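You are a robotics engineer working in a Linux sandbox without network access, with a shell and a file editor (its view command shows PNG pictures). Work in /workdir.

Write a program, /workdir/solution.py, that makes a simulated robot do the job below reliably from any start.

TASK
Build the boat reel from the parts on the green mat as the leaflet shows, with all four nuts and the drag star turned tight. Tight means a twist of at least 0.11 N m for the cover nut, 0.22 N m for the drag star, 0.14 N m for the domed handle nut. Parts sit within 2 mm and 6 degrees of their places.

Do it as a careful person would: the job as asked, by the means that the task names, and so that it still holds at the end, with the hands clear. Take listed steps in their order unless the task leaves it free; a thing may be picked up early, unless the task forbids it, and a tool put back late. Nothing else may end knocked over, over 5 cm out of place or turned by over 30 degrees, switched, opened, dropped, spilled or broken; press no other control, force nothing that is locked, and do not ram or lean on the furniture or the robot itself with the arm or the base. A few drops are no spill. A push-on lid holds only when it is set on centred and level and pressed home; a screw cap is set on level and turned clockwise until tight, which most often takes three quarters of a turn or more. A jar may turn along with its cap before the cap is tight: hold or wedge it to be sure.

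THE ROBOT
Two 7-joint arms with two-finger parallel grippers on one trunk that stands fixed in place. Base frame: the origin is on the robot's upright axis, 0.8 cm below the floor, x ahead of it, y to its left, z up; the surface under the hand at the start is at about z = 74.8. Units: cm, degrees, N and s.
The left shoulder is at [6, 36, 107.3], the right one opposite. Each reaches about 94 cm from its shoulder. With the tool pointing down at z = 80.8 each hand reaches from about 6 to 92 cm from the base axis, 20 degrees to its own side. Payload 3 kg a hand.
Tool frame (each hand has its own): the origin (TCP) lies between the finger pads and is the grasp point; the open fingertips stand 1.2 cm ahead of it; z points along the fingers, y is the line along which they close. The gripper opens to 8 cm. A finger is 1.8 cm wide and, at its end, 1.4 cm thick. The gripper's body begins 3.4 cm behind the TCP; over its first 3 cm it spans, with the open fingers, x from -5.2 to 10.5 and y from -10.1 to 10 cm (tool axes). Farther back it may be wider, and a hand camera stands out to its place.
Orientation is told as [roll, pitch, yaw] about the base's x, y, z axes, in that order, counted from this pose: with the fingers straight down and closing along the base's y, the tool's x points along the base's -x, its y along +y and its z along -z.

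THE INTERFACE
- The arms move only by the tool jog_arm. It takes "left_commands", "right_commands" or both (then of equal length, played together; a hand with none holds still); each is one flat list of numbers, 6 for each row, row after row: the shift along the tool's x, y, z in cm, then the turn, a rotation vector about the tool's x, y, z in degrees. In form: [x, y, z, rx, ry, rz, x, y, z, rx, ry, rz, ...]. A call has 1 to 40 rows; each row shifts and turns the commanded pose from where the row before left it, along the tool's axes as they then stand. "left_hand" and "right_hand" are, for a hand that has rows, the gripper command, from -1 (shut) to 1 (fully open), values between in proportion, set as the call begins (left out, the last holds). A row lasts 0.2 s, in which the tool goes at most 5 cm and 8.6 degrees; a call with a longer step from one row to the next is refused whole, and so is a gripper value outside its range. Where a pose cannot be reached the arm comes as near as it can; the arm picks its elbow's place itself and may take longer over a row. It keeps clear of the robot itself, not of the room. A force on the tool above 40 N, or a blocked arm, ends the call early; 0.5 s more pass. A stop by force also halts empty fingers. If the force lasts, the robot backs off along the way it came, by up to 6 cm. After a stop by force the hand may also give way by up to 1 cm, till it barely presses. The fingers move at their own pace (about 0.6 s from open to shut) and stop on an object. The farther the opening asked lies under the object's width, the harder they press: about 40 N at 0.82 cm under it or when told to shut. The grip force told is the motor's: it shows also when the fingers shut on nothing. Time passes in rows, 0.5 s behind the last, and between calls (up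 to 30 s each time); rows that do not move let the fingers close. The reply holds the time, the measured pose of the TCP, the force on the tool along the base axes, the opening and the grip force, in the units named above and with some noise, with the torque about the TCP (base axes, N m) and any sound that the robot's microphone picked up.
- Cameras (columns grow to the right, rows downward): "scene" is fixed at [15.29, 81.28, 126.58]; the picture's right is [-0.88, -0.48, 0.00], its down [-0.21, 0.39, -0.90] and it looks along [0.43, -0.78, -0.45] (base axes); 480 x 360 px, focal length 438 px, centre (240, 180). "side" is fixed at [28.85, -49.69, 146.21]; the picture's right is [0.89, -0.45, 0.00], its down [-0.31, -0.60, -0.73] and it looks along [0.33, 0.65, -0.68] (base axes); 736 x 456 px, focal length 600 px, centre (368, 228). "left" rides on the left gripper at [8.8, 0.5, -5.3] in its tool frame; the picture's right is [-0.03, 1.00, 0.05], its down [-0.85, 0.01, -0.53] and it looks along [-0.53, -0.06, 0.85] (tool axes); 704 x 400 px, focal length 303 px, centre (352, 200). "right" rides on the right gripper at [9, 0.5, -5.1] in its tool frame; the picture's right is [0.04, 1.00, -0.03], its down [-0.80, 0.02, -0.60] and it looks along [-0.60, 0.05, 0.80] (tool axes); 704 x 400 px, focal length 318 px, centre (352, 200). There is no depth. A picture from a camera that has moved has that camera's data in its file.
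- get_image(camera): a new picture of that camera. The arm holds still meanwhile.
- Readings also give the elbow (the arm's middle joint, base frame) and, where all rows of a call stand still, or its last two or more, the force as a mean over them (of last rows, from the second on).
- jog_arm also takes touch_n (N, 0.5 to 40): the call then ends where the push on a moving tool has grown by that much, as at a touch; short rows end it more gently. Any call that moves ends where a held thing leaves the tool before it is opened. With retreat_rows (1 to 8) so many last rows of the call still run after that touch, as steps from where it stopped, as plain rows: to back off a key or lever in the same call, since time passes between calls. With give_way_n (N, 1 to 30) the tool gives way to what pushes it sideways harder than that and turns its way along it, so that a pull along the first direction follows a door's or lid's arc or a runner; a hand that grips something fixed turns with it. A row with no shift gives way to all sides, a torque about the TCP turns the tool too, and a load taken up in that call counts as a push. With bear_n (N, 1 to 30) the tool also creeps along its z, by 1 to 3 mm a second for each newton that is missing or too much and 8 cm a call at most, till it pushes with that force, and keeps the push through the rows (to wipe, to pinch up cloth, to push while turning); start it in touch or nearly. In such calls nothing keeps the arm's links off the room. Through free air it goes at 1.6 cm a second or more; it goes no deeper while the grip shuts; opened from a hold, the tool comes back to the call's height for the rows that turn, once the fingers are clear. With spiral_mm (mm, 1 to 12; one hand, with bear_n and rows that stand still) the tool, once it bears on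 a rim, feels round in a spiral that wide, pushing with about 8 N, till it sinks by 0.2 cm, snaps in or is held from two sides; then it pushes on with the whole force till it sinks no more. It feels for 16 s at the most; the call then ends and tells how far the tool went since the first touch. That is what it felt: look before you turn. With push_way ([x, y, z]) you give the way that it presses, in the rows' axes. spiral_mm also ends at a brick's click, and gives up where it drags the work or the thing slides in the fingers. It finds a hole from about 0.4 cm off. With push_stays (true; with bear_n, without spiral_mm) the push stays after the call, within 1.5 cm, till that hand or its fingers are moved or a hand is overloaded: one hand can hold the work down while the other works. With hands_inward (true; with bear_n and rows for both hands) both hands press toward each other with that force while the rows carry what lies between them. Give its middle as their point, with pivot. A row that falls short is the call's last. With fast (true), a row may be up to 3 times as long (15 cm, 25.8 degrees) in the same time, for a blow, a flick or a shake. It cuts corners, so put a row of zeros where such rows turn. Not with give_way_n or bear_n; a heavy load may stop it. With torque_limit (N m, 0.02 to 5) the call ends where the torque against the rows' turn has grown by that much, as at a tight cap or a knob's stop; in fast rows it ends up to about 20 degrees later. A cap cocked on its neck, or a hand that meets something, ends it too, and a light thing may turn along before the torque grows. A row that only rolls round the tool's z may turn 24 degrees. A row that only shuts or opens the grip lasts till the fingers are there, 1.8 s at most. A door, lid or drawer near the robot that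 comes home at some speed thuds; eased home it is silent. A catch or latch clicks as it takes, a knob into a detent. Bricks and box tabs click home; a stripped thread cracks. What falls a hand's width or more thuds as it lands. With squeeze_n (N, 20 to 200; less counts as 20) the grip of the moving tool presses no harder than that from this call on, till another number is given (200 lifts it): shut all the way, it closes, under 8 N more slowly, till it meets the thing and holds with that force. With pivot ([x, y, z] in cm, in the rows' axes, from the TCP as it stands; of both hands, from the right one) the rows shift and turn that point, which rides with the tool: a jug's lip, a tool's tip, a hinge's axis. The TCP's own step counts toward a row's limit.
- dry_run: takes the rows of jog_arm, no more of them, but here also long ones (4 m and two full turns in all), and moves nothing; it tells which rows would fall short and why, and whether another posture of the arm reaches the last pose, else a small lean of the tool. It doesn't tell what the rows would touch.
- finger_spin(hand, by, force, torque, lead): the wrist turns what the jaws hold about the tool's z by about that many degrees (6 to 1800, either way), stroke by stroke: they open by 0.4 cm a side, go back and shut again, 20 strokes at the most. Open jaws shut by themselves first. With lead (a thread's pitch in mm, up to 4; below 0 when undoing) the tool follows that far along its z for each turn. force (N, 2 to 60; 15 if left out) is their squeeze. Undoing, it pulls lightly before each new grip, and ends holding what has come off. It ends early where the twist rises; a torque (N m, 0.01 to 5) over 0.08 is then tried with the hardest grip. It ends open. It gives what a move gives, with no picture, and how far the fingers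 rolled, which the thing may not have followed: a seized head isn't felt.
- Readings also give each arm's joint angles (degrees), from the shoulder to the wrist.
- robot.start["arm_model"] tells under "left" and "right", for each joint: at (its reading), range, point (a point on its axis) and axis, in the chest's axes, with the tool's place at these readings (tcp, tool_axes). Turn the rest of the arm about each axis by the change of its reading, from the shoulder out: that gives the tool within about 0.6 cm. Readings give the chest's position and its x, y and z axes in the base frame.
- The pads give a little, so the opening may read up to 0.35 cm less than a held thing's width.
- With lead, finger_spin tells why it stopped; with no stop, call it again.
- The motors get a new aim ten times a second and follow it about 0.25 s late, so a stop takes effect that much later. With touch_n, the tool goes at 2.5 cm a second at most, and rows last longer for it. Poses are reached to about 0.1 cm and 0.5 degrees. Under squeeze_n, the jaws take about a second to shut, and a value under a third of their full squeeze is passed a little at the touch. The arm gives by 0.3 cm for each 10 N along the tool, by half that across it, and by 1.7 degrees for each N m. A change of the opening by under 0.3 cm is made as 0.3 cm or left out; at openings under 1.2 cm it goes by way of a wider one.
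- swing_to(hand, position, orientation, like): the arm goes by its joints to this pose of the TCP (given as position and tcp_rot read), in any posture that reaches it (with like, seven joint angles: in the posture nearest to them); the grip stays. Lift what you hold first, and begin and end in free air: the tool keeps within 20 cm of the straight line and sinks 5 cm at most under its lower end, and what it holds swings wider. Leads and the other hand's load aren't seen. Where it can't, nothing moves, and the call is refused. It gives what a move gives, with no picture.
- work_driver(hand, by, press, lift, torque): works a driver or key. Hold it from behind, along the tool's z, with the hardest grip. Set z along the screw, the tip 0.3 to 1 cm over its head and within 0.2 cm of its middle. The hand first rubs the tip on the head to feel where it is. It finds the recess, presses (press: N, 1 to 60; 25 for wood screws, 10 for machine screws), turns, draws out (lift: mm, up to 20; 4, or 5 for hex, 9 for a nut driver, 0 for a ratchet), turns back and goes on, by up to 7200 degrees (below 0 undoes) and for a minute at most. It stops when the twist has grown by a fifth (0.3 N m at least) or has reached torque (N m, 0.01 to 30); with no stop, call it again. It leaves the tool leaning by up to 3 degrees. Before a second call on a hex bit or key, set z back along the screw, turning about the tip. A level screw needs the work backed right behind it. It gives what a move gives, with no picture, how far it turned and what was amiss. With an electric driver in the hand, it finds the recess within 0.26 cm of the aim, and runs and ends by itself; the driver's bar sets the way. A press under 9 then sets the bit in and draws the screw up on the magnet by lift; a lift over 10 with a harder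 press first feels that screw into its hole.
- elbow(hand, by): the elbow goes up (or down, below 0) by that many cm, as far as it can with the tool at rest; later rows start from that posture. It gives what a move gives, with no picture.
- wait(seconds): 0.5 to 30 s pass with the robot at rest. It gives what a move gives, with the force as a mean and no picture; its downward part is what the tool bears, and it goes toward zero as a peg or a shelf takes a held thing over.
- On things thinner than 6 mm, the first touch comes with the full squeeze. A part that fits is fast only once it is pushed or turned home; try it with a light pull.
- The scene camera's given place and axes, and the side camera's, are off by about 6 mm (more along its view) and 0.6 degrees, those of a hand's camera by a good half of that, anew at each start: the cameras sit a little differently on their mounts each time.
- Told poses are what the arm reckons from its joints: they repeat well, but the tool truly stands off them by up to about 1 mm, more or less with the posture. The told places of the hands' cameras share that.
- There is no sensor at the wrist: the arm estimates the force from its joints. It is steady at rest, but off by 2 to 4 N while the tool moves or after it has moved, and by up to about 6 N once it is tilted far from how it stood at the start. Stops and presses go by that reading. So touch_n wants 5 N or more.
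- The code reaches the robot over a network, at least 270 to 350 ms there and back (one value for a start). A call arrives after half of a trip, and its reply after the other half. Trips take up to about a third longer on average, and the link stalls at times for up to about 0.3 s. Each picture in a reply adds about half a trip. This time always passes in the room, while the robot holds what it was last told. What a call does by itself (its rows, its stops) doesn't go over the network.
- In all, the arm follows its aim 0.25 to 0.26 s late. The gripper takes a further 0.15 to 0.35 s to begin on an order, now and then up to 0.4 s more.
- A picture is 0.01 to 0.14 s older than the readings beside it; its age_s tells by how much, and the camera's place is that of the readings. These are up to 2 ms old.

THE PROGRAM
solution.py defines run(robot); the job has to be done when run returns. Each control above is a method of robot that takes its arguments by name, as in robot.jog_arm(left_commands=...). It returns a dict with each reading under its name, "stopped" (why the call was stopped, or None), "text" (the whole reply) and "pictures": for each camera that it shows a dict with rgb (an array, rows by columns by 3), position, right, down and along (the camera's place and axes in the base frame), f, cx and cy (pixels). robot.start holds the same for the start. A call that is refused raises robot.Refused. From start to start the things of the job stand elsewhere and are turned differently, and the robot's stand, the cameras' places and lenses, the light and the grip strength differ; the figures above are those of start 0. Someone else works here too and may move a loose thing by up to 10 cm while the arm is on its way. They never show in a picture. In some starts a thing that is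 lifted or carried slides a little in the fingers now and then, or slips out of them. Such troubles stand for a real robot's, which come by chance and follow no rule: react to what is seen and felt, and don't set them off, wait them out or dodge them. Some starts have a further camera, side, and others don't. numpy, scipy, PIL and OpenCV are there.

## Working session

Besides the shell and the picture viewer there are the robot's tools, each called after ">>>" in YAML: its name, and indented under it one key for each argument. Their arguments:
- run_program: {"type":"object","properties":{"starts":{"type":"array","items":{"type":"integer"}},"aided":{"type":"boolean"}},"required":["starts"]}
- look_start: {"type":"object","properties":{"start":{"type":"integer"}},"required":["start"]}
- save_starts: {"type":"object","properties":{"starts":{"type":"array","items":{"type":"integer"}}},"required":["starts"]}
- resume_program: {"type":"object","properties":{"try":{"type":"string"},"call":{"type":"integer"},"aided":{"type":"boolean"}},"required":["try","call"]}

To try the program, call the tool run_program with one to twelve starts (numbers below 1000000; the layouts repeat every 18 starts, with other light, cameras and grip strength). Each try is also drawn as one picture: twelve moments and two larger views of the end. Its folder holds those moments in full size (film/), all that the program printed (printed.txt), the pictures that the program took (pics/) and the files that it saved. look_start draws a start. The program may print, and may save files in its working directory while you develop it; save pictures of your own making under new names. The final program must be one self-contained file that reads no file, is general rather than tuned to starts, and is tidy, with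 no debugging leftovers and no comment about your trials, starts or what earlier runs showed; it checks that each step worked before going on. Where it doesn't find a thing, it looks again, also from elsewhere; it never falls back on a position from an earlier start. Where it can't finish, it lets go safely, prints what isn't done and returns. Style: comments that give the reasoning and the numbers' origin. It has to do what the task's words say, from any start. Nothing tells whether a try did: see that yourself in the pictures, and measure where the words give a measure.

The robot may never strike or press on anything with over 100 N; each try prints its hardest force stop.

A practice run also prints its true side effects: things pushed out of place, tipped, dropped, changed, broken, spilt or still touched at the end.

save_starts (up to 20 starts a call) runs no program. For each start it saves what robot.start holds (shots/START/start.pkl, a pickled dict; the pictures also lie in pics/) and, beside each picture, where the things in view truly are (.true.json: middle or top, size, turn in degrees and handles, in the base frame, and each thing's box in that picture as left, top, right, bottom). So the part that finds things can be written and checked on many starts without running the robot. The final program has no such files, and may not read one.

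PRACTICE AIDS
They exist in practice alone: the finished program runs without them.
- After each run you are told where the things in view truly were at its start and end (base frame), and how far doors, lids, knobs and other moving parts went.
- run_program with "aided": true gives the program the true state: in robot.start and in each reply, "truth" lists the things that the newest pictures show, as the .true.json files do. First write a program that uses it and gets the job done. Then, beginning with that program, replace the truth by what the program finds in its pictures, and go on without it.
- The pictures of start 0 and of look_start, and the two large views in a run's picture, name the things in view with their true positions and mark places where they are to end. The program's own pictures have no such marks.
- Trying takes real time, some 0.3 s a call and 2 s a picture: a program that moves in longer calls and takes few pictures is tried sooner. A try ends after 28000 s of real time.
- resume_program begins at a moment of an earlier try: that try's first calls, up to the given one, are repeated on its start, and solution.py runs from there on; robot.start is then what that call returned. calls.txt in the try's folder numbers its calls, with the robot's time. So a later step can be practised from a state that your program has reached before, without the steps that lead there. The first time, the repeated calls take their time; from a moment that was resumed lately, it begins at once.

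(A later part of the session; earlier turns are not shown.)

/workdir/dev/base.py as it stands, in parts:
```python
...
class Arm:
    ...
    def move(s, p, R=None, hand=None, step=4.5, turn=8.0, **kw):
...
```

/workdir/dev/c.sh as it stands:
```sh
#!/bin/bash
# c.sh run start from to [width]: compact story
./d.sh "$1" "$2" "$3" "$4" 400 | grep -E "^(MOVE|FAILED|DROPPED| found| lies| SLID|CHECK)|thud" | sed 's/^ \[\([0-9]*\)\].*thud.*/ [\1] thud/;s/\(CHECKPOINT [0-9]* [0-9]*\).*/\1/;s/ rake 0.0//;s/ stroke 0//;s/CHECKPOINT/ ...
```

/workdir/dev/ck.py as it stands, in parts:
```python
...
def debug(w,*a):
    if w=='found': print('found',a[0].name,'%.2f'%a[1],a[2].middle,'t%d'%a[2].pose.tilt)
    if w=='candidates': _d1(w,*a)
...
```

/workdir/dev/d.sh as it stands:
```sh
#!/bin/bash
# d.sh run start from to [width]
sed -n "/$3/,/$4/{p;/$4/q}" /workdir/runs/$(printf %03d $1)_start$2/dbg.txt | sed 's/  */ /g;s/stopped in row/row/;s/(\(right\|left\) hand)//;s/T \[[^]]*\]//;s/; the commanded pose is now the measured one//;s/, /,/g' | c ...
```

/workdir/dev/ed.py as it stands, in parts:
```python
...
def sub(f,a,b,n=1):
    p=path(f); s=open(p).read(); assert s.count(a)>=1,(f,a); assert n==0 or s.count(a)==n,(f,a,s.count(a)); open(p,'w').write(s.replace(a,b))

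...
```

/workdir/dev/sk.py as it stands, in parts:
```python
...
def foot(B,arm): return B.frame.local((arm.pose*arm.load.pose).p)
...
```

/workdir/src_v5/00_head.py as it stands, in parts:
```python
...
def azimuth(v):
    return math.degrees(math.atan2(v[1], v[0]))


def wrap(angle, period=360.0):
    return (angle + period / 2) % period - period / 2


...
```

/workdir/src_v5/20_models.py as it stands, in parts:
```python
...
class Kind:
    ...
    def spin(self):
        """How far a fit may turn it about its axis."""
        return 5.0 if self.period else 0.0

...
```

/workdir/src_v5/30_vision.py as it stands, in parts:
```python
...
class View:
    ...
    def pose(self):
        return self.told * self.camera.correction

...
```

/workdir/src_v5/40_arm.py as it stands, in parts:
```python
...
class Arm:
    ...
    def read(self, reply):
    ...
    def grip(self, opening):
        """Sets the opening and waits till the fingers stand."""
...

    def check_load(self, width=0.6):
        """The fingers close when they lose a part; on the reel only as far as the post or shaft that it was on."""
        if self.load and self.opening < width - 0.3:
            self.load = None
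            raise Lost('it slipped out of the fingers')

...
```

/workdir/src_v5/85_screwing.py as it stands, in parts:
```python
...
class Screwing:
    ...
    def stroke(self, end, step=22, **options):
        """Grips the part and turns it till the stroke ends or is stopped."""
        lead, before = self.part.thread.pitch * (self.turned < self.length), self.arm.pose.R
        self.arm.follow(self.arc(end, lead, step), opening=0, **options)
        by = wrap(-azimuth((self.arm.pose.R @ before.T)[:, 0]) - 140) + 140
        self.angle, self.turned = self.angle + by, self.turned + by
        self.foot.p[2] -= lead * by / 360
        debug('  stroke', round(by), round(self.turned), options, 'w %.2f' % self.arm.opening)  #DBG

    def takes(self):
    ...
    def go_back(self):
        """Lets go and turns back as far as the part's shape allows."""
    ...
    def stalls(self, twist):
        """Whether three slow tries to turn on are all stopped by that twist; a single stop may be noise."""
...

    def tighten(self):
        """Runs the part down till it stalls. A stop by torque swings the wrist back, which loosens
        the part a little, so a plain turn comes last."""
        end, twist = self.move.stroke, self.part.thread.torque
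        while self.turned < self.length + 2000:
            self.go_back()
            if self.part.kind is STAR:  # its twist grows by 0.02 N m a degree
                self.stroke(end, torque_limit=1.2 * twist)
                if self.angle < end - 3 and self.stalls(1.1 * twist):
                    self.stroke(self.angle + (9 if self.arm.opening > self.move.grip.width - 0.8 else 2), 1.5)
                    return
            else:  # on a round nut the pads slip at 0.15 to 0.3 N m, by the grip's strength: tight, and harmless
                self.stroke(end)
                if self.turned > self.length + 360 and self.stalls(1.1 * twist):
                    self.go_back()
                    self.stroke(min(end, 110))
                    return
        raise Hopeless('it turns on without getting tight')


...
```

```bash
cd /workdir; cat runs/04[2]_*/dbg.txt runs/03[1-9]_*/dbg.txt | grep -E "^MOVE (cover nut|handle nut)" | grep -v "stroke 0" | sed 's/(.*tilt/tilt/;s/ yaw.*//' | sort | uniq -c; cat src/70_plan.py
```

```text
      2 MOVE cover nut tilt -12 rake 0.0
      2 MOVE cover nut tilt -18 rake 0.0
      3 MOVE cover nut tilt -6 rake 0.0
    117 MOVE cover nut tilt 0 rake 0.0
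      1 MOVE cover nut tilt 18 rake 0.0
      1 MOVE cover nut tilt 6 rake 0.0
     34 MOVE handle nut tilt 0 rake 0.0
# ---------------------------------------------------------------- choosing the grip

ENTER, LEAVE = 1.3, 0.8  # how much wider than the part the fingers are as they come and as they go
ANY_YAW = np.arange(2.5, 360, 5)


class Grip:
    """A hold at a yaw and a tilt of the hand. With `rake` 1 or -1 the wide open hand comes down off
    to that side along its closing line, so that one finger draws the part in, with the front of its pad."""

    def __init__(self, hold, scale, yaw, tilt, rake=0):
        self.hold, self.tilt, self.width = hold, tilt, hold.width * scale
        self.rake = rake * (7.9 - ENTER - self.width) / 2
        self.opening = self.width + ENTER + 2 * abs(self.rake)
        self.under = TIP * math.cos(math.radians(tilt)) + 0.9 * abs(math.sin(math.radians(tilt)))  # fingertips' lowest edge
        short = TIP * math.sin(math.radians(tilt)) * heading(yaw) * abs(rake)
        self.pose = Pose(np.array([*hold.at, hold.tips]) * scale + self.under * UP + short, tool_axes(yaw, tilt))
        self.rest = Pose()  # how the part stands over the mat when it is let go there

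    def tool_at(self, body, level):
        """Where the open hand stands to take the body."""
        tool = body.pose * self.pose * Pose((0, self.rake, 0))
        return tool.moved(max(0, level + self.under - tool.p[2]) * UP)

    def closed_on(self, opening):
        """Whether fingers that stop at this opening have closed on the part."""
        return abs(opening - self.width + 0.05) < 0.35

    def overturned(self, height):
        """Makes this the grip for the same part lying on its head."""
        self.rest = Pose(height * UP, turn([180, 0, 0]))
        self.pose = self.rest * self.pose
        return self


class RightingGrip(Grip):
    """A grip at a point of a part that has fallen over. On its way the hand makes the turn `by`: far enough for
    the part to settle on its foot, or from its head onto its side."""

    def __init__(self, body, width, point, floor, yaw, tilt, by, rake):
        super().__init__(Hold(width, 0), body.scale, 0, tilt, rake)
        self.pose = body.pose.inverse() * Pose([*point[:2], max(point[2] + 0.4, floor + 0.1 + self.under)], tool_axes(yaw, tilt))
        rest = Pose(R=by @ body.pose.R)
        tool = rest * self.pose
        points = np.vstack([body.at(rest).skin, tool(finger_points(self.width)), tool(HOUSING) - 0.7 * UP])
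        self.rest = rest.moved(-points[:, 2].min() * UP)

    def closed_on(self, opening):
        return 0.6 < opening < self.width + 0.5  # the pads may turn it to where it is narrower


class Move:
    """How a part is carried: by which arm, from which of its like poses, in which grip, and at which
    yaw against the frame it is set down, on its seat or on a spot of the mat. stroke: how far the hand can
    turn clockwise from there."""

    def __init__(self, part, arm, body, grip, yaw=0, spot=None, stroke=0, cost=0):
        self.part, self.arm, self.body, self.grip = part, arm, body, grip
        self.yaw, self.spot, self.stroke, self.cost = yaw, spot, stroke, cost
        self.gripped = False

    def tool_for(self, frame, z):
        """Where the hand has to stand for the held part's foot to be at that height over its place."""
        return self.part.pose_on(frame, self.yaw, z) * self.arm.load.pose.inverse()

    def height(self, frame):
        """The height of the held part's foot, in the frame's axes."""
        return frame.local((self.arm.pose * self.arm.load.pose).p)[2]


def way_up(tool):
    """The direction nearest to straight up in which the pads slide along a part, not into it."""
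    return unit(UP - tool.R[:, 1] * tool.R[2, 1])


def pose_costs(bench, part, tool, openings):
    """For each arm, how unwelcome this pose of the hand at the part is; infinite if it won't do."""
    strain = np.array([max(arm.strain(tool), arm.strain(tool.moved(8 * UP))) for arm in bench.arms])
    housing, fingers = tool(HOUSING), tool(np.vstack([finger_points(opening) for opening in spaced(*openings, 2.5)]))
    gap = min(bench.gap(np.vstack([housing, fingers]), [part]), housing[:, 2].min() - bench.level - 0.5)
    if gap < part.margin or fingers[:, 2].min() < bench.level - 0.25:
        return strain + np.inf
    for i in np.flatnonzero((strain < np.inf) & (tool.tilt < 175 or tool.p[2] < bench.level + 7)):
        room = bench.wrist_gap(bench.arms[i], tool)
        strain[i] += 2 * max(0, FAR - room) ** 2 if room > 0.5 + part.margin else np.inf
    # What is not bare mat may be a board or a neighbour's thing: better not to come down on it.
    low, tips = housing[housing[:, 2] < bench.level + 12], fingers[fingers[:, 2] < bench.level + 1.5]
    overhang = max(0, bench.ground.beside(low).max() - 1) if len(low) else 0
    covered = (bench.ground.free(tips) < 0.3).mean() if len(tips) else 0
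    hidden = max(0, 0.8 - bench.gap(tool(SIGHT), [part]))
    return strain + 2 * max(0, 1.5 - gap) ** 3 + 0.3 * overhang + 4 * math.sqrt(covered) + 6 * hidden


def can_come_down(bench, part, tool, opening):
    """Whether nothing known overhangs this pose of the hand."""
    points = tool(np.vstack([HOUSING, finger_points(opening)])) + 2.5 * way_up(tool)
    return all(bench.gap(points + rise * UP, [part]) > part.margin + rise / 10 for rise in (0, 2, 4, 6.5))


def stroke_options(bench, part, grip):
    """For each arm the (cost, yaw, stroke) of the longest free clockwise turn of a screwed part."""
    tools = [[part.pose_on(bench.frame, yaw, z) * grip.pose for z in (part.seat[2], part.thread.start)] for yaw in ANY_YAW]
    costs = np.array([np.max([pose_costs(bench, part, tool, (grip.width, grip.width + LEAVE)) for tool in pair], axis=0)
                      for pair in tools])
    options = []
    for arm, own in zip(bench.arms, costs.T):
        clockwise = sorted(range(len(tools)), key=lambda i: -arm.side * arm.posture(tools[i][0])[2])
        runs = [list(run) for free, run in itertools.groupby(clockwise, lambda i: own[i] < np.inf) if free]
        run = max(runs, key=len, default=[0])
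        run = run[max(0, len(run) - 53) // 2:][:53]  # 260 degrees are enough
        stroke = 5 * (len(run) - 1)
        cost = 600 / stroke + abs(grip.tilt) / 3 if stroke >= 40 + (part.kind.period or 0) else np.inf
        options.append((cost, ANY_YAW[run[0]], stroke))
    return options


def endings(bench, part, grip, spot):
    """For each arm the best (cost, yaw, stroke) for setting the part down in this grip."""
    if spot is None and part.thread:
        return stroke_options(bench, part, grip)
    if spot is None:
        yaws = SEAT_YAWS.get(part.kind, ANY_YAW)
        poses = [part.pose_on(bench.frame, yaw, part.release(grip.hold.tips)) for yaw in yaws]
    else:  # the handle is laid pointing at the reel, so that the hand can later stand across it
        pointing = part.kind is HANDLE and not isinstance(grip, RightingGrip)
        yaws = azimuth(bench.frame.local(spot)) + (np.array([0, 180]) if pointing else ANY_YAW[::4])
        poses = [Pose(spot, bench.frame.pose.R @ about_z(yaw)) * grip.rest for yaw in yaws]
    costs = np.array([pose_costs(bench, part, pose * grip.pose, (grip.width, grip.width + LEAVE)) for pose in poses])
    return [(own.min(), yaws[own.argmin()], 0) for own in costs.T]


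def righting_grips(bench, part):
    """Yields (cost, grip) for the ways to raise a part that has fallen over, then for those that only move it to
    where that can be done."""
    kind, body, hold, offers = part.kind, part.body, part.kind.holds[-1], []
    axis, lean, foot = body.pose.R[:, 2], body.pose.tilt, body.skin[:, 2].min()
    way, on_head = azimuth(axis), lean > (105 if kind is SPOOL else 120)
    floor = bench.level if foot < bench.level + 0.35 else foot + 0.2
    height = 0.3 if kind is SPOOL and on_head else (hold.tips + kind.height) / 2 - 0.1  # then only its shaft's short end is free
    tilts = (0, 12, -12, -20, 24, 38, 46)
    if kind is HANDLE and on_head:  # taken by its hub and let go leaning, it falls on its side
        for tilt, end, side in itertools.product(tilts, (-1, 1), (150, 210)):
            by = turn([side, 0, 0]) @ body.pose.R.T
            offers.append((abs(tilt) / 12, 1.6, body.point(0.3 * UP), azimuth(end * body.pose.R[:, 0]), tilt, by, 0))
    else:
        # Held 1.1 cm or more above its foot, a raised part meets the mat before the fingertips do; from a drop it would topple.
        point = body.point([*hold.at, height if on_head else max(height, 1.1)])
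        ways = range(0, 360, 20) if lean > 170 else [way, way + 180] if kind.falls == [90] else [way]
        for tilt, end in itertools.permutations((-23, -14, -4, 8, 20, 30, 39, 47), 2):  # beyond these the hand meets the table
            short = abs(lean - 90 * on_head - abs(end - tilt))
            if short < (22 if on_head else 32):  # a part that leans by less than 40 degrees falls back on its foot
                for yaw in np.add(ways, 180 * (end > tilt)):
                    offers.append((short / 2 - 8, hold.width, point, yaw, tilt, tool_axes(yaw, end) @ tool_axes(yaw, tilt).T, 0))
        point, rakes = (body.middle, (0, 1, -1)) if kind.small else (body.point([*hold.at, height]), [0])
        for askew in range(0, 360, 15):
            width = np.ptp(body.skin @ heading(way + askew + 90)) / body.scale if kind.small else hold.width
            corners = abs(math.sin(math.radians(2 * askew))) * (lean < 170)
            for tilt, off, rake in itertools.product(tilts, (0, 0.45, -0.45, 0.9, -0.9), rakes):
                cost = 18 + abs(tilt) / 12 + 9 * off ** 2 + 8 * abs(rake) + 5 * corners
                offers.append((cost, width, point + off * heading(way + askew), way + askew, tilt, np.eye(3), rake))
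    for cost, width, point, *how in sorted(offers, key=lambda offer: offer[0]):
        for out in (0, 0.3, 0.6, 0.9) if kind is SPOOL else [0]:  # along its shaft, till the fingers clear its flange
            grip = RightingGrip(body, width, point + axis * (-out if on_head else out), floor, *how)
            if body.gap((body.pose * grip.pose)(finger_points(grip.width + 0.5))) > 0.1:
                yield cost + 3 * out, grip
                break


def grips(bench, part, aside):
    """(cost, grip, yaws of the part's like poses) for the ways to take it, the plainest first."""
    kind, scale, fallen, found = part.kind, part.body.scale, part.body.shape is part.kind.fallen, []
    if fallen and not kind.flat:
        return ((cost, grip, [0]) for cost, grip in righting_grips(bench, part))
    for hold in kind.holds[-1:] if fallen else kind.holds if aside else kind.holds[:1]:
        if hold.closing or kind.period in (180, 360):
            likes, closing = range(0, 360, kind.period), hold.closing or range(0, 360, 10)
        else:  # a round part has a like pose for each way that the hand may come
            likes, closing = range(0, 360, kind.period or 10), [0]
        rakes = (0, 1, -1) if aside and kind.radius < 2 and not hold.sink else [0]
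        for tilt, yaw, rake in itertools.product((0, 6, -6, 12, -12, 18, -18, 24, 30, 38, 46), closing, rakes):
            # A tilt leaves less of the pads on the part; one below 0 also lowers the camera toward its level.
            cost = max(tilt / 12, -tilt / 6) ** 1.5 + 5 * abs(rake) + 2 * (hold is not kind.holds[0])
            grip = Grip(hold, scale, yaw, tilt, rake)
            if aside or tilt == 0 or kind is not BEARING:  # the bearing needs a straight push
                found.append((cost, grip.overturned(kind.height * scale) if fallen else grip, likes))
    return sorted(found, key=lambda f: f[0])


def plan(bench, part, spot=None):
    """The best Move that takes the part to its seat, or to a spot on the mat; None if there is none."""
    best, move = np.inf, None
    for grip_cost, grip, likes in grips(bench, part, spot is not None):
        if grip_cost >= best:
            break
        ends = None
        for like in likes:
            body = part.body.at(part.body.pose * Pose(R=about_z(like)))
            tool = grip.tool_at(body, bench.level)
            costs = grip_cost + pose_costs(bench, part, tool, (grip.width, grip.opening))
            costs += 3 * sum(abs(tool.R[:, 1] @ old.R[:, 1]) ** 4 + max(0, tool.R[:, 0] @ old.R[:, 0]) for old in part.blocked)
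            if costs.min() >= best or body.gap(tool(HOUSING)) < 0.3 or not can_come_down(bench, part, tool, grip.opening):
                continue
            ends = ends or endings(bench, part, grip, spot)
            for arm, cost, (end_cost, end_yaw, stroke) in zip(bench.arms, costs, ends):
                cost += end_cost + 0.5 * (arm is not bench.active)
                if cost < best:
                    best, move = cost, Move(part, arm, body, grip, end_yaw, spot, stroke, cost)
    return move


def cost_ahead(bench, part, body):
    """What it will cost to fit the part from that pose, once the parts before it are on the reel."""
    future, index = copy.copy(bench), bench.parts.index(part)
    future.parts = [copy.copy(each) for each in bench.parts]
    for earlier in future.parts[:index]:
        earlier.body = earlier.seated(bench.frame, SEAT_YAWS.get(earlier.kind, ANY_YAW)[0])
    future.parts[index].body = body
    move = plan(future, future.parts[index])
    return move.cost if move else np.inf


def free_spots(bench, part):
    """Places on the bare mat with room for the part and the fingers, which both hands reach; the best first."""
    spots = []
    for spot in bench.ground.points[::8, ::8].reshape(-1, 3)[bench.ground.room[::8, ::8].ravel() > part.kind.radius + 1]:
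        room = min(bench.ground.free(spot), *(norm((body.skin - spot)[:, :2]).min() for body in bench.bodies([part])))
        reach = max(norm((spot - arm.shoulder)[:2]) for arm in bench.arms)
        if room > part.kind.radius + 1:
            near_frame = max(0, 15 - norm(spot - bench.frame.pose.p))
            spots.append((0.3 * max(0, reach - 72) + 0.3 * near_frame - min(room - part.kind.radius, 5), len(spots), spot))
    best = []
    for *_, spot in sorted(spots):
        if len(best) < 4 and all(norm(spot - other) > 3.5 for other in best):
            best.append(spot)
    return best


def in_the_way(bench, part):
    """A loose part that lies on this one or leans over it."""
    lifted = np.vstack([part.body.skin + rise * UP for rise in (0.5, 0.7, 0.9, 1.1, 1.5, 2.0)])
    return next((other for other in bench.parts if other is not part and other.body and not other.done
                 and other.body.gap(lifted) < -0.06 and other.body.middle[2] > part.body.middle[2] + 0.3), None)
```

```bash
cd /workdir/dev; cat ed.py; python3 - <<'E'
from ed import *
sub('85_screwing','''    def tighten(self):''','''    def resists(self, twist):
        """Whether a round nut takes that twist. A weak grip slips at little more, which finger_spin tells
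        from noise better than a stop of the rows does; but it needs an upright hand with room to roll both ways."""
        if self.move.grip.tilt or self.move.stroke < 180:
            return self.stalls(twist)
        self.go_back()
        self.stroke(90)
        before = self.arm.pose.R
        stalled = self.arm.spin(40, twist)
        self.note_turn(before)
        return stalled

    def tighten(self):''')
sub('85_screwing','''        by = wrap(-azimuth((self.arm.pose.R @ before.T)[:, 0]) - 140) + 140
        self.angle, self.turned = self.angle + by, self.turned + by
        self.foot.p[2] -= lead * by / 360
        debug('  stroke', round(by), round(self.turned), options, 'w %.2f' % self.arm.opening)  #DBG
''','''        self.note_turn(before, lead)

    def note_turn(self, before, lead=0.0):
        by = wrap(-azimuth((self.arm.pose.R @ before.T)[:, 0]) - 130) + 130
        self.angle, self.turned = self.angle + by, self.turned + by
        self.foot.p[2] -= lead * by / 360
        debug('  stroke', round(by), round(self.turned), 'w %.2f' % self.arm.opening)  #DBG
''')
sub('85_screwing','''self.length + 360 and self.stalls(1.1 * twist)''','''self.length + 360 and self.resists(1.05 * twist)''')
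sub('85_screwing','''slip at 0.15 to 0.3 N m''','''slip at 0.2 to 0.4 N m''')
sub('40_arm','''    def check_load(''','''    def spin(self, angle, twist):
        """Lets the wrist turn what the fingers hold; True if that twist stopped it. It tells so only if given a lead."""
        reply = self.read(self.robot.finger_spin(hand=self.name, by=angle, force=60, torque=twist, lead=0.1))
        self.aim = self.pose
        return 'rose to the torque' in reply['text']

    def check_load(''')
E
cd ..; cat runs/042_*/dbg.txt | grep -E "^MOVE cover nut" | sed 's/.*stroke//' | sort -n | uniq -c | tr '\n' ' '; cat src/50_bench.py src/60_parts.py
```

```text
def path(f): return f if '/' in f else '/workdir/src/'+f+('' if f.endswith('.py') else '.py')
def sub(f,a,b,n=1):
    p=path(f); s=open(p).read(); assert s.count(a)>=1,(f,a); assert n==0 or s.count(a)==n,(f,a,s.count(a)); open(p,'w').write(s.replace(a,b))

def cut(f,a,b,new):
    p=path(f); s=open(p).read(); i=s.index(a); j=s.index(b,i) if b else len(s); open(p,'w').write(s[:i]+new+s[j:])
     13  0')       1  65')      23  130')       1  140')      13  260') # ---------------------------------------------------------------- the bench

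REEL = 5.2  # the radius of the reel's plates


class Bench:
    """What is known to stand on the table, and moves that keep clear of it."""

    def __init__(self, robot):
        self.robot = robot
        self.arms = [Arm(robot, 'left'), Arm(robot, 'right')]
        self.active = None
        self.frame = None
        self.ground = None
        self.wide_views = []  # the pictures in which the frame was first looked for
        self.first_views = []  # the pictures that the cameras were calibrated from
        self.leaflets = []
        self.boards = []
        self.parts = kit()
        self.fallen = set()  # the kinds of which a part has slipped from the fingers
        self.misses = []  # places where a part was thought to be, and was not
        self.move = None  # the Move under way

    @property
    def level(self):
        return self.frame.pose.p[2]

    @property
    def deck(self):
        """The height of the reel's topmost wide face, in the frame's axes; at first that is the side plate."""
        return max([2.3] + [p.seat[2] + p.kind.mark[2] for p in self.parts if p.done and p.kind.radii[0] > 3])

    def other(self, arm):
        return self.arms[arm is self.arms[0]]

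    def bodies(self, but=()):
        return [self.frame, *self.leaflets, *(p.body for p in self.parts if p.body and p not in but)]

    def gap(self, points, but=()):
        """The least distance from the points to anything known on the table."""
        return min(body.gap(points) for body in self.bodies(but) + self.boards)

    def wrist_gap(self, arm, tool):
        """The room round the arm's last link, and under the wrist, which comes low when the hand points away from
        the robot. That is taken for a slab, 10 cm thick and 22 cm wide, that reaches 12 cm back from joint 6."""
        wrist = arm.posture(tool)[0]
        ahead = unit(wrist - arm.shoulder)
        aside = unit(np.cross(UP, ahead))
        points = np.vstack([body.skin for body in self.bodies() if body not in self.leaflets])
        flange = min(solid.distance(tool.inverse()(points[points[:, 2] > self.level + 2.5])).min() for solid in FLANGE)
        points = (points - wrist) @ np.array([ahead, aside, np.cross(ahead, aside)]).T
        slab = min(norm(points - np.clip(points, (-12, -6, 0), (0, 6, 0))).min(), wrist[2] - self.level - BOARD.bound.z1) - 5
        return min(flange + 0.5, slab)

    def is_free(self, arm, tool, margin):
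        """Whether the hand can pass this pose at speed."""
        points = tool(np.vstack([HOUSING[::3], finger_points(arm.opening)[::4], *([arm.load.skin] if arm.load else [])]))
        if self.ground:
            # A loose part may have been moved anywhere on the mat. Beside it stand the neighbours' things.
            beside = self.ground.beside(points)
            loose = max([BOARD.bound.z1] + [p.kind.height * p.body.scale for p in self.parts if p.body and not p.done])
            floor = np.where(beside > 1, np.minimum(11 + beside, 24), loose)
            for part in self.parts if arm.load is None else ():
                if part.body is None and part.kind in self.fallen and not part.kind.small:  # it may jut out from the reel
                    near = norm(self.frame.local(points)[:, :2]) < REEL + part.kind.radius
                    floor = np.maximum(floor, near * (part.entry + part.kind.height - 1))
        else:
            # Nothing on the mat is taller than the frame; the leaflet leans away from 16 cm behind that.
            floor = np.clip((self.frame.local(points)[:, 0] - 16) / math.tan(math.radians(31)), 11.5, 27)
        return ((points[:, 2] - floor).min() > self.level + margin
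                and self.gap(points) > margin and self.wrist_gap(arm, tool) > margin)

    def route(self, arm, goal):
        """The lowest free way to the goal: straight, or up, across and down."""
        start, stops = arm.aim, []
        # A part that slips comes to less harm the lower and gentler it is carried, so it is raised only near its goal.
        for rise, share in itertools.product(np.arange(0, goal.p[2] - start.p[2] - 2) if arm.load else (), (1, 0.6, 0.4, 0.2)):
            low = Pose(start.p + share * (goal.p - start.p) * (1, 1, 0) + rise * UP, goal.R)
            if self.is_free(arm, low, 1.6):
                stops.append([start, start.moved(rise * UP), low, low.moved((goal.p - low.p) * UP), goal])
        stops.append([start, goal])
        for z in np.arange(min(start.p[2], goal.p[2]) + 2, self.level + 36, 2.0):
            stops.append([start] + [end.moved(UP * (z - end.p[2])) for end in (start, goal) if z > end.p[2]] + [goal])
        # Where the way would stretch or fold the arm too far, pass a pose in mid reach.
        way = unit(unit((start.p - arm.shoulder) * (1, 1, 0)) + unit((goal.p - arm.shoulder) * (1, 1, 0)))
        roll = (arm.posture(start)[2] + arm.posture(goal)[2]) / 2
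        for height, rise, fall in itertools.product((17, 28), (0, 5, 10, 20), (0, 5, 10, 20)):
            middle = Pose([*(arm.shoulder + 55 * way)[:2], self.level + height], tool_axes(azimuth(way) + arm.side * roll))
            stops.append([start, start.moved(rise * UP), middle, goal.moved(fall * UP), goal])
        for corners in stops:
            legs = [arm.between(a, b, 2.0 if arm.load else 4.0) for a, b in zip(corners, corners[1:])]
            if not all(arm.spare(pose) > min(0, arm.spare(start) - 0.1) for leg in legs for pose in leg):
                continue
            # Straight up from the start and down to the goal was checked when these were chosen.
            across = [pose for a, b in zip(corners, corners[1:]) if norm((a.p - b.p)[:2]) + norm(a.R - b.R).sum() > 0.01
                      for pose in [a] + arm.between(a, b, 2.0)]
            if all(self.is_free(arm, pose, 1.6) for pose in across):
                return [pose for leg in legs for pose in leg + leg[-1:]]
        return None

    def travel(self, arm, goal):
        for _ in range(3):
            poses = self.route(arm, goal)
            if poses is None:
                break
            arrived = arm.follow(poses, rest=1)
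            arm.check_load()
            arm.lift_elbow()
            if arrived:
                return
        raise Failed(f'the {arm.name} hand found no way')

    def park(self, arm):
        way = arm.side * 35
        self.travel(arm, Pose([*(arm.shoulder + 42 * heading(way))[:2], self.level + 34], tool_axes(way)))

    def use(self, arm):
        """Parks the other arm out to its own side, and calibrates this one's camera at first use."""
        if arm is not self.active:
            self.park(self.other(arm))
            self.active = arm
        if arm.frame is None:
            self.calibrate(arm)
        for part in self.parts:
            if part.done:
                part.body = part.body.at(arm.frame.pose * self.frame.pose.inverse() * part.body.pose)
        self.frame = arm.frame

    def locate_frame(self):
        """Looks from where the hands start, and if need be from high above the table's middle."""
        level = 74.0  # the surface's told height is 74.8, give or take a centimetre or two
        self.wide_views = [arm.look() for arm in self.arms]
        found = [find_frame(view, level) for view in self.wide_views]
        for x, arm in itertools.product((58, 46, 68), self.arms):
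            if max(score for score, _ in found) > 0.5:
                break
            arm.go(Pose((x, 18 * arm.side, level + 36), tool_axes(0, 20)), rest=1)
            self.wide_views.append(arm.look())
            found.append(find_frame(self.wide_views[-1], level))
        score, frame = max(found, key=lambda f: f[0])
        if score < 0.5:
            raise Failed('the frame was not found')
        self.frame = frame

    def overhead(self, arm, eyes):
        """Tool poses, all turned alike, that put the camera at these places looking down, or as
        much nearer to the shoulder, or higher, as the reach and the things on the table demand."""
        way, now = azimuth(eyes[0] - arm.shoulder), arm.posture(arm.aim)[2]
        rolls = sorted((-180, -135, -90, -45, 0, 45, 90), key=lambda roll: abs(roll - now) + roll % 180)
        shifts = [0 * UP] + [far * off for far in range(2, 24, 2) for off in (-heading(way), UP - heading(way) / 2)]
        for shift, tilt, roll in itertools.product(shifts, (32, 22, 10), rolls):
            axes = tool_axes(way + arm.side * roll, tilt)
            poses = [Pose(eye + shift - axes @ arm.camera.mount.p, axes) for eye in eyes]
            if all(arm.spare(pose) > 1 and self.is_free(arm, pose, 2.0) for pose in poses) and self.route(arm, poses[0]):
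                return poses
        return []

    def calibrate(self, arm):
        """Takes pictures of the frame from five places, each with another opening of the fingers."""
        ahead = unit((self.frame.pose.p - arm.shoulder) * (1, 1, 0))
        axes = np.array([ahead, np.cross(UP, ahead), UP])
        eyes = self.frame.pose.p + np.array([(0, 0, 36), (-2, 10, 27), (4, 0, 26), (-2, -10, 27), (-5, 0, 24)]) @ axes
        views = []
        for pose, opening in zip(self.overhead(arm, eyes), (0.5, 2.0, 4.0, 6.0, 8.0)):
            self.travel(arm, pose)
            arm.grip(opening)
            views.append(arm.look())
        if not views:
            raise Failed(f'the {arm.name} camera cannot be brought over the frame')
        self.frame = arm.frame = calibrated(arm.camera, views, self.frame)
        balance(arm.camera, views, arm.frame)
        self.first_views += views

    def look_down(self, eyes):
        """Pictures from above these places, each taken by the arm whose shoulder is nearer."""
        views = []
        for arm in sorted(self.arms, key=lambda arm: arm is not self.active):
            for eye in eyes:
                if arm is min(self.arms, key=lambda arm: norm(eye - arm.shoulder)):
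                    self.use(arm)
                    for pose in self.overhead(arm, [eye]):
                        self.travel(arm, pose)
                        views.append(arm.look())
        return views

    def survey(self):
        """Pictures of the whole mat, from a ring of places round the frame."""
        self.use(self.active or self.arms[0])
        ring = [(10, 0), (10, 22), (-3, 22), (-16, 22), (-16, 0), (-16, -22), (-3, -22), (10, -22)]
        views = self.look_down([self.frame.pose([x, y, 26]) for x, y in ring])
        if self.other(self.active).frame is None:
            self.use(self.other(self.active))
        return views


# ---------------------------------------------------------------- the parts and their places

SEAT_YAWS = {BRIDGE: [0], COVER: [0], HANDLE: [-90, 90]}  # the handle's slot fits the flats of the shaft
SEATED = 0.3  # heights are known to about 0.15 cm, and what could stop a part short is at least 0.4 cm higher


class Part:
    """One part of the kit. seat: its place in the frame's axes. entry: the height in those axes at
    which its foot first meets what guides it."""

    def __init__(self, kind, at, z, entry, thread=None):
        self.kind, self.seat, self.entry, self.thread = kind, np.array([*at, z]), entry, thread
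        self.body = None  # where it is; None while that is not known, or while it is held
        self.inspected = None  # the body as a close look last showed it
        self.last_seen = None
        self.searches = 0  # how often it has been searched for in vain
        self.margin = 0.12  # the room that the hand's model has to keep at it
        self.blocked = []  # tool poses that met something unknown on the way down to it
        self.done = False

    def release(self, tips):
        """The height to which the hand lowers it. Over the drive shaft the palm would meet the shaft's tip
        with the fingertips at 10.4, so a ring is let go well down the shaft and slides the rest."""
        if self.thread:
            return self.thread.start
        return max(self.seat[2], 10.95 - tips) if tuple(self.seat[:2]) == SHAFT else self.seat[2]

    def out_of_reach(self):
        """Has it looked for anew, and lets the hand, which comes down by feel, come nearer to other things."""
        if self.body:
            self.body, self.last_seen, self.margin = None, self.body.pose.p, max(self.margin - 0.15, -0.2)

    def pose_on(self, frame, yaw, z):
        return Pose(frame.point([*self.seat[:2], z]), frame.pose.R @ about_z(yaw))

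    def seated(self, frame, yaw):
        return Body(self.kind.shape, self.pose_on(frame, yaw, self.seat[2]), frame.scale)


class Thread:
    """start: height at which it takes. pitch in cm. torque: the twist that counts as tight, in N m."""

    def __init__(self, start, pitch, torque):
        self.start, self.pitch, self.torque = start, pitch, torque


def kit():
    """The parts in the leaflet's order. Each seat's height is the sum of what lies under it."""
    middle, post_tips, shaft_tip = (0, 0), 11.5, 15.0
    return [Part(BEARING, middle, 2.35, 2.72), Part(SPOOL, middle, 2.55, 3.35), Part(BRIDGE, middle, 7.6, post_tips),
            Part(RATCHET, SHAFT, 8.0, shaft_tip), Part(PINION, middle, 8.0, 9.65), Part(GEAR, SHAFT, 8.4, shaft_tip),
            Part(DISC, SHAFT, 9.4, shaft_tip), Part(PLATE, SHAFT, 9.6, shaft_tip), Part(COVER, middle, 8.0, shaft_tip),
            *(Part(NUT, post, 10.6, post_tips, Thread(11.1, 0.08, 0.11)) for post in POSTS),
            Part(SLEEVE, SHAFT, 10.5, shaft_tip), Part(STAR, SHAFT, 12.2, shaft_tip, Thread(12.65, 0.1, 0.22)),
            Part(HANDLE, SHAFT, 13.4, shaft_tip), Part(CAP, SHAFT, 14.0, shaft_tip, Thread(14.5, 0.08, 0.14))]


def levelled(body):
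    """A fitted lean of a few degrees is noise."""
    axis = body.pose.R[:, 2]
    return body if 10 < body.pose.tilt < 170 else body.at(Pose(body.pose.p, swing(axis, np.sign(axis[2]) * UP) @ body.pose.R))


def place_under(bench, body):
    """The place from which the search for a part's pose looks 1.1 cm up: the table, unless it lies on the reel."""
    foot = body.skin[:, 2].min()
    return np.array([*body.middle[:2], bench.level if foot < bench.level + 2.1 else foot - 0.5])


def floating(bench, body):
    """Up to 0.3 for a fit that rests neither on the table nor on the reel, which makes it less likely."""
    foot, on_reel = body.skin[:, 2].min(), norm(bench.frame.local(body.middle)[:2]) < REEL
    return np.clip(abs(foot - bench.level - on_reel * bench.deck * bench.frame.scale) - 0.25, 0, 0.3)


def is_new(bench, part, point):
    """Whether a thing seen at that point can be the part. What has lain off the mat all along is a neighbour's."""
    return ((bench.ground.beyond(point) < (2 if part.kind in bench.fallen else 9) or bench.ground.has_changed(point))
            and all(body.gap(point[None]) > 0.05 and norm((body.middle - point)[:2]) > 0.7 for body in bench.bodies([part])))


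def ranked(bench, part, finds):
    """The (likeness, body) that can be the part, the likeliest first: those on the mat, as the neighbours' kits have
    parts that look much the same, and not where it has been looked for in vain."""
    finds = [(score - 0.1 * sum(norm((body.middle - miss)[:2]) < 1.5 for miss in bench.misses), body)
             for score, body in finds if is_new(bench, part, body.middle)]
    return sorted(finds, key=lambda find: 0.02 * np.clip(bench.ground.beyond(find[1].middle), 0, 9) - find[0])


def find_parts(bench, views, least=0.5):
    """Looks in the views for each part whose place is not known. Returns the doubtful finds of each kind."""
    plans = [Plan(view, bench.level + 1.2, view.pose.p, 22, 0.09) for view in views]

    def missing():
        return {part.kind: part for part in bench.parts[::-1] if part.body is None}

    def standing(kind):
        # The two flat rings come on pegs 2 cm high; a small part may lie on something 1 cm thick.
        feet = [0, 1, 2] if kind in (RATCHET, DISC) else [0, 1] if kind.radius < 3 else [0.1]
        return level_finds(kind, feet + [bench.deck] * (kind in bench.fallen), plans, bench.frame, bench.bodies())

    def accept(finds, least):
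        while True:
            best = [(score - 0.02 * np.clip(bench.ground.beyond(body.middle), 0, 9), part, body) for kind, part in missing().items()
                    for score, body in ranked(bench, part, finds.get(kind, [])) if score > least]
            if not best:
                return
            score, part, body = max(best, key=lambda find: find[0])
            debug('found', part.kind, score, body)  #DBG
            part.body = levelled(body)

    accept({kind: standing(kind) for kind in missing() if kind not in bench.fallen}, 0.6)
    doubtful = {}
    for kind, part in missing().items():  # what is left may be half hidden, lean on something, or have fallen over
        finds = ranked(bench, part, standing(kind))
        spots = [place_under(bench, body) for _, body in finds[:2 if kind.radius > 2 else 4]]
        spots += [spot for spot in bench.ground.spots(kind.radius, bench.bodies(), bench.boards)
                  if all(norm(spot - old) > 0.7 for old in spots)][:3 if kind.radius > 2 else 5]
        for spot in spots:
            finds += tilted_finds(kind, spot, views, bench.frame, bench.bodies())
        debug('candidates', kind, finds)  #DBG
        doubtful[kind] = [(score - 0.3 * floating(bench, body), body) for score, body in finds]
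    accept(doubtful, least)
    return doubtful


def take_stock(bench):
    """Maps the table and finds all loose parts afresh. Returns the doubtful finds."""
    views = bench.survey()
    if bench.ground is None:
        bench.ground = Ground(bench.frame, views + bench.first_views)
        seen = views + bench.first_views + bench.wide_views
        eyes = [bench.frame.pose([14, y, 34]) for y in (12, 4, -4, -12)]
        bench.leaflets = find_leaflets(seen, bench.ground) or find_leaflets(seen + bench.look_down(eyes), bench.ground)
        views += bench.first_views[1::7]  # two of them show what stands close to the frame
        bench.first_views = bench.wide_views = []
    else:
        bench.ground.update(views)
        bench.ground.compare(views)
    for part in bench.parts:
        if not part.done:
            part.body = None
    doubtful = find_parts(bench, views)
    rings = [part.body for part in bench.parts if part.kind in (RATCHET, DISC)]
    if all(rings) and not bench.boards:
        bench.boards = find_boards(views, bench.frame, *(ring.pose.p for ring in rings))
    return doubtful


def over_place(bench, part, frame, views):
    """Fits the part on its seat or above it. Returns its likeness, its height over the seat and its body."""
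    kind, others = part.kind, bench.bodies([part])
    seated = [part.seated(frame, yaw) for yaw in SEAT_YAWS.get(kind, range(0, kind.period or 1, 3))]
    body = scan(seated, views, np.outer(np.arange(-0.2, part.entry - part.seat[2], 0.05), UP), others)[1]
    body = refine(body, views, others, lean=3, spin=kind.spin)
    found = likeness(kind, body, views, others), frame.local(body.pose.p)[2] - part.seat[2], body
    debug('placed', part, views, found)  #DBG
    return found


def round_the_reel(bench):
    """Pictures of the reel from three sides."""
    return bench.look_down([bench.frame.point([0, 0, 27]) + 8 * heading(way) for way in (70, 180, 290)])


def at_its_place(bench, part, views):
    """The best of over_place in each of the views."""
    riders = [p.body for p in bench.parts if p.done]
    found = [over_place(bench, part, refine(bench.frame, [view], spin=1, riders=riders), [view]) for view in views]
    return max(found, key=lambda f: f[0], default=(0.0, 0.0, None))


def look_round(bench, spot, height):
    return bench.look_down([spot + height * UP + 7 * heading(way) for way in (60, 180, 300)])


def inspect(bench, part, spot):
    """Looks for the part at one spot, from close by and from three sides. Only such pictures tell it for sure
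    from other things, and whether it stands on its foot or on its head."""
    kind, others, finds = part.kind, bench.bodies([part]), []
    views = look_round(bench, spot, min(13.5 + 2.7 * kind.radius, 24))
    searches = [(spot, False)] + [(spot, True)] * (not kind.small)
    if kind is HANDLE and bench.ground.beyond(spot) > -2:  # it may be hooked over the table's edge
        searches.append((spot - 2.2 * UP, True))
    for place, thorough in searches:
        if all(score < 0.55 for _, score, _ in finds):
            for score, body in tilted_finds(kind, place, views, bench.frame, others, thorough):
                weight = max(score, 0) ** 0.3 * (0.95 if body.pose.tilt > 10 else 1) * (1 - 0.4 * floating(bench, body))
                finds.append((weight * evidence(kind, body, views, others), score, body))
    debug('lies', kind, views, finds)  #DBG
    if finds:
        _, score, body = max(finds, key=lambda find: find[0])
        sure = score > 0.48 - 0.04 * part.searches and is_new(bench, part, body.middle)
        part.body = part.inspected = levelled(body) if sure else None
    if part.body is None:
        bench.misses.append(spot)


def look_nearby(bench, part):
    if part.last_seen is None:
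        return []
    views = look_round(bench, np.array([*part.last_seen[:2], bench.level]), 23)
    bench.ground.update(views)
    return find_parts(bench, views, 0.6).get(part.kind, [])


def look_on_reel(bench, part):
    """It may have fallen right into its place, on top of the reel, or on the stand's base."""
    if part.kind not in bench.fallen:
        return []
    views, finds = round_the_reel(bench), []
    score, rise, body = at_its_place(bench, part, views)
    if score > (0.58 if part.kind is PLATE else 0.45):  # the drag disc under the plate's place has much its size
        part.body = part.inspected = body
        part.done = rise < SEATED and not part.thread
    elif part.searches or part.last_seen is None or norm(bench.frame.local(part.last_seen)[:2]) < 10:
        for spot in grid(6.5, 1.25 + part.kind.radius):
            spot = bench.frame.point(spot + UP * (bench.deck if norm(spot) < REEL else 0.3))
            finds += tilted_finds(part.kind, spot, views, bench.frame, bench.bodies())
    debug('candidates', part.kind, finds)  #DBG
    return finds


def look_all_over(bench, part):
    return take_stock(bench).get(part.kind, [])


def search_for(bench, part):
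    """Looks for a part round the place where it was last seen, on the reel, over the whole mat, and
    at last wherever something unknown lies."""
    for look, least in ((look_nearby, 0.4), (look_on_reel, 0.35), (look_all_over, 0.25)):
        finds = look(bench, part)
        spots = [place_under(bench, body) for score, body in ranked(bench, part, finds) if score > least][:3]
        if look is look_all_over:
            unknown = list(bench.ground.spots(part.kind.radius, bench.bodies(), bench.boards))
            spots += unknown[:2 + part.searches]
        for i, spot in enumerate(spots):
            if part.body is None and all(norm(spot - other) > 0.7 + 0.5 * part.kind.radius for other in spots[:i]):
                inspect(bench, part, spot)
        if part.body:
            return
    part.searches += 1
    raise Failed('it was not found')
```

```bash
cd /workdir/dev; ./c.sh 42 139 "CHECKPOINT 6" "CHECKPOINT 13" 210 | head -90
```

```text
CK 6 270
MOVE drag disc ('right','cost 11.9 tilt 18 yaw 137')
CK 7 293
MOVE pressure plate ('left','cost 5.1 tilt 0 yaw 2')
CK 8 317
MOVE gear cover ('left','cost 1.6 tilt 0 yaw 0')
CK 9 339
MOVE cover nut ('left','cost 4.0 tilt 0 yaw 52 stroke 260')
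FAILED the hand met something on the way down to it
CK 9 345
MOVE cover nut ('left','cost 5.9 tilt 0 yaw 52 stroke 260')
 [356] thud
FAILED it slipped out of the fingers
CK 9 359
 found 134 handle nut 0.84 [ 64.05 -16.11 74.92] t2 
 found 134 spacer sleeve 0.84 [68.81 1.56 74.98] t0 
 found 134 handle 0.76 [79.12 22.82 74.95] t0 
 found 134 drag star 0.71 [61.53 7.1 74.98] t0 
 found 134 cover nut 0.87 [69.32 -1.91 74.95] t0 
 found 134 cover nut 0.87 [61.17 -9.04 74.91] t2 
 lies cover nut [135,136,137] 88 0.83 t0 lo-0.1; 58 0.62 t42 lo-0.2; 2 0.33 t89 lo-0.0; 2 0.34 t90 lo-0.1; 42 0.52 t180 lo0.2; 
MOVE cover nut ('left','cost 4.0 tilt 0 yaw 52 stroke 260')
CK 10 446
 lies cover nut [146,147,148] 69 0.78 t0 lo0.1; 25 0.61 t42 lo-0.5; 3 0.31 t89 lo-0.7; -4 0.18 t90 lo-0.9; 28 0.40 t180 lo0.4; 
MOVE cover nut ('left','cost 6.5 tilt 0 yaw 322 stroke 130')
CK 11 523
 found 170 handle nut 0.84 [ 64. -16.08 74.99] t2 
 found 170 spacer sleeve 0.83 [68.81 1.53 75. ] t1 
 found 170 handle 0.76 [79.14 22.81 74.97] t0 
 found 170 drag star 0.70 [61.51 7.07 74.99] t1 
 lies cover nut [171,172,173] 20 0.12 t0 lo1.1; 9 0.34 t42 lo1.0; 5 0.22 t89 lo0.4; 4 0.23 t90 lo0.5; 14 0.33 t180 lo1.1; 
 lies cover nut [174,175,176] 11 0.05 t0 lo1.1; 0 0.25 t41 lo0.7; 1 0.27 t89 lo0.6; 5 0.25 t90 lo0.5; 12 0.30 t180 lo-0.1; 
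 lies cover nut [177,178,179] -10 0.02 t0 lo0.0; -12 0.09 t42 lo-0.8; 0 -0.05 t89 lo-0.1; 0 0.16 t90 lo-0.1; -18 0.07 t180 lo-0.3; 
 lies cover nut [180,181,182] -13 0.04 t0 lo0.0; -4 0.01 t42 lo-1.3; 5 0.09 t89 lo2.0; 0 -0.02 t90 lo1.4; -16 0.07 t180 lo-0.7; 
FAILED it was not found
CK 11 584
 lies cover nut [189,190,191] 0 -0.31 t0 lo2.6; -2 0.04 t42 lo2.6; -9 0.23 t89 lo2.8; -7 0.20 t90 lo3.0; -6 0.20 t180 lo2.8; 
 lies cover nut [192,193,194] -3 0.18 t0 lo-0.1; -3 0.23 t42 lo0.0; 9 0.13 t89 lo1.1; 0 0.06 t90 lo1.2; 5 0.33 t180 lo-0.3; 
 found 202 handle nut 0.84 [ 64. -16.08 74.98] t2 
 found 202 spacer sleeve 0.83 [68.79 1.55 75. ] t2 
 found 202 handle 0.76 [79.11 22.82 74.96] t0 
 found 202 drag star 0.71 [61.52 7.13 75.01] t0 
 lies cover nut [203,204,205] 16 0.08 t0 lo1.0; 9 0.34 t42 lo1.0; 3 0.25 t89 lo1.2; -7 0.20 t90 lo1.1; 18 0.34 t180 lo1.2; 
 lies cover nut [206,207,208] -14 0.09 t0 lo-0.5; -12 0.09 t42 lo-0.7; 5 0.10 t89 lo0.3; 0 -0.01 t90 lo0.6; -19 0.06 t180 lo-0.6; 
 lies cover nut [209,210,211] -14 0.05 t0 lo0.0; -7 0.05 t42 lo-1.5; 6 0.13 t89 lo2.0; 0 0.05 t90 lo1.4; -16 0.07 t180 lo-0.6; 
 lies cover nut [212,213,214] -16 0.08 t0 lo1.2; -12 0.09 t42 lo-0.8; -1 0.04 t89 lo-0.5; 7 0.08 t90 lo-0.3; -15 0.04 t180 lo-1.0; 
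FAILED it was not found
CK 11 665
 lies cover nut [221,222,223] 92 0.85 t0 lo10.6; 51 0.62 t42 lo10.9; 21 0.48 t89 lo10.5; 13 0.39 t90 lo10.6; 51 0.55 t180 lo10.9; 
 found 231 handle nut 0.84 [ 64.05 -16.12 74.94] t1 
 found 231 spacer sleeve 0.83 [68.81 1.56 75. ] t1 
 found 231 handle 0.75 [79.13 22.81 74.93] t0 
 found 231 drag star 0.71 [61.52 7.09 75.02] t0 
 lies cover nut [232,233,234] -11 0.09 t0 lo-1.0; -13 0.10 t42 lo-1.2; 0 -0.03 t89 lo-0.1; 1 0.11 t90 lo-0.2; -27 0.08 t180 lo-0.1; 
 lies cover nut [235,236,237] -13 0.03 t0 lo0.0; -9 0.06 t42 lo-1.5; 4 0.10 t89 lo1.9; 0 0.03 t90 lo1.4; -16 0.07 t180 lo-0.7; 
 lies cover nut [238,239,240] -9 0.07 t0 lo1.0; -12 0.10 t42 lo-0.8; 1 0.07 t89 lo-0.6; 6 0.15 t90 lo-0.2; -8 0.01 t180 lo-0.3; 
 lies cover nut [241,242,243] 14 0.10 t0 lo0.4; 13 0.33 t42 lo0.1; -1 0.22 t89 lo0.4; -11 0.15 t90 lo0.4; 14 0.32 t180 lo0.1; 
FAILED it was not found
CK 11 733
 found 257 handle nut 0.84 [ 64.03 -16.1 74.96] t1 
 found 257 spacer sleeve 0.84 [68.81 1.54 75. ] t1 
 found 257 handle 0.76 [79.12 22.82 74.98] t0 
 found 257 drag star 0.71 [61.53 7.09 74.99] t1 
 lies cover nut [258,259,260] -11 0.10 t0 lo-1.0; -11 0.06 t42 lo-0.7; 0 0.05 t89 lo-0.6; 5 0.15 t90 lo-0.1; -29 0.08 t180 lo-0.0; 
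 lies cover nut [261,262,263] -9 0.01 t0 lo0.0; -6 0.02 t42 lo-0.9; 5 0.08 t89 lo2.0; 0 -0.01 t90 lo1.4; -16 0.07 t180 lo-0.6; 
 lies cover nut [264,265,266] -14 0.07 t0 lo1.1; -10 0.09 t42 lo-0.8; -1 0.04 t89 lo-0.6; 6 0.13 t90 lo-0.2; 0 -0.00 t180 lo-0.2; 
 lies cover nut [267,268,269] 13 0.09 t0 lo0.6; 8 0.32 t42 lo0.6; 0 0.23 t89 lo0.3; -8 0.18 t90 lo0.2; 20 0.34 t180 lo-0.0; 
 lies cover nut [270,271,272] 20 0.11 t0 lo1.0; 18 0.38 t42 lo1.2; 3 0.27 t89 lo0.4; 4 0.23 t90 lo0.4; 30 0.40 t180 lo1.1; 
MOVE cover nut ('right','cost 37.9 tilt 24 yaw 148')
FAILED it is not where it was seen before
CK 11 806
 found 276 cover nut 0.53 [ 82.83 -23.25 85.37] t1 
 lies cover nut [277,278,279] -2 0.28 t0 lo10.1; 7 0.26 t42 lo10.7; -5 0.16 t89 lo10.7; -12 0.10 t90 lo10.7; -10 0.20 t180 lo9.8; 
 found 282 cover nut 0.43 [ 82.86 -23.27 85.33] t0 
 lies cover nut [283,284,285] 6 0.26 t0 lo9.8; 9 0.30 t42 lo10.7; -3 0.18 t89 lo10.7; -8 0.13 t90 lo10.8; -7 0.21 t180 lo9.9; 
 lies cover nut [289,290,291] 6 0.24 t0 lo9.8; 8 0.29 t42 lo10.7; -4 0.16 t89 lo10.7; -7 0.11 t90 lo10.9; -9 0.20 t180 lo9.9; 
 found 302 handle nut 0.84 [ 64.05 -16.12 74.9 ] t2 
 found 302 spacer sleeve 0.84 [68.79 1.56 74.96] t1 
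 found 302 handle 0.75 [79.11 22.82 74.98] t0 
 found 302 drag star 0.70 [61.51 7.1 74.99] t0 
 lies cover nut [303,304,305] 13 0.31 t0 lo0.1; 8 0.37 t42 lo0.0; 65 0.62 t89 lo-0.1; 75 0.61 t90 lo-0.1; 7 0.33 t180 lo0.1; 
MOVE cover nut ('left','cost 37.5 tilt 38 yaw -32')
 lies cover nut [314,315,316] 3 0.23 t0 lo-0.8; 1 0.30 t42 lo0.5; 35 0.65 t89 lo0.5; 27 0.54 t90 lo0.6; 11 0.27 t180 lo0.3; 
MOVE cover nut ('left','cost 19.6 tilt 0 yaw 187')
 lies cover nut [325,326,327] 11 0.26 t0 lo-0.3; 20 0.39 t42 lo-0.1; 106 0.65 t89 lo-0.0; 103 0.65 t90 lo-0.1; 12 0.33 t180 lo0.2; 
MOVE cover nut ('left','cost 8.7 tilt -23 yaw 27')
 found 335 cover nut 0.87 [59.39 14.71 75.02] t0 
 lies cover nut [336,337,338] 50 0.79 t0 lo0.4; 41 0.65 t42 lo-0.3; 14 0.40 t89 lo-0.8; 12 0.26 t90 lo-0.7; 28 0.43 t180 lo0.7; 
MOVE cover nut ('left','cost 6.2 tilt 0 yaw 347 stroke 130')
CK 12 1032
```

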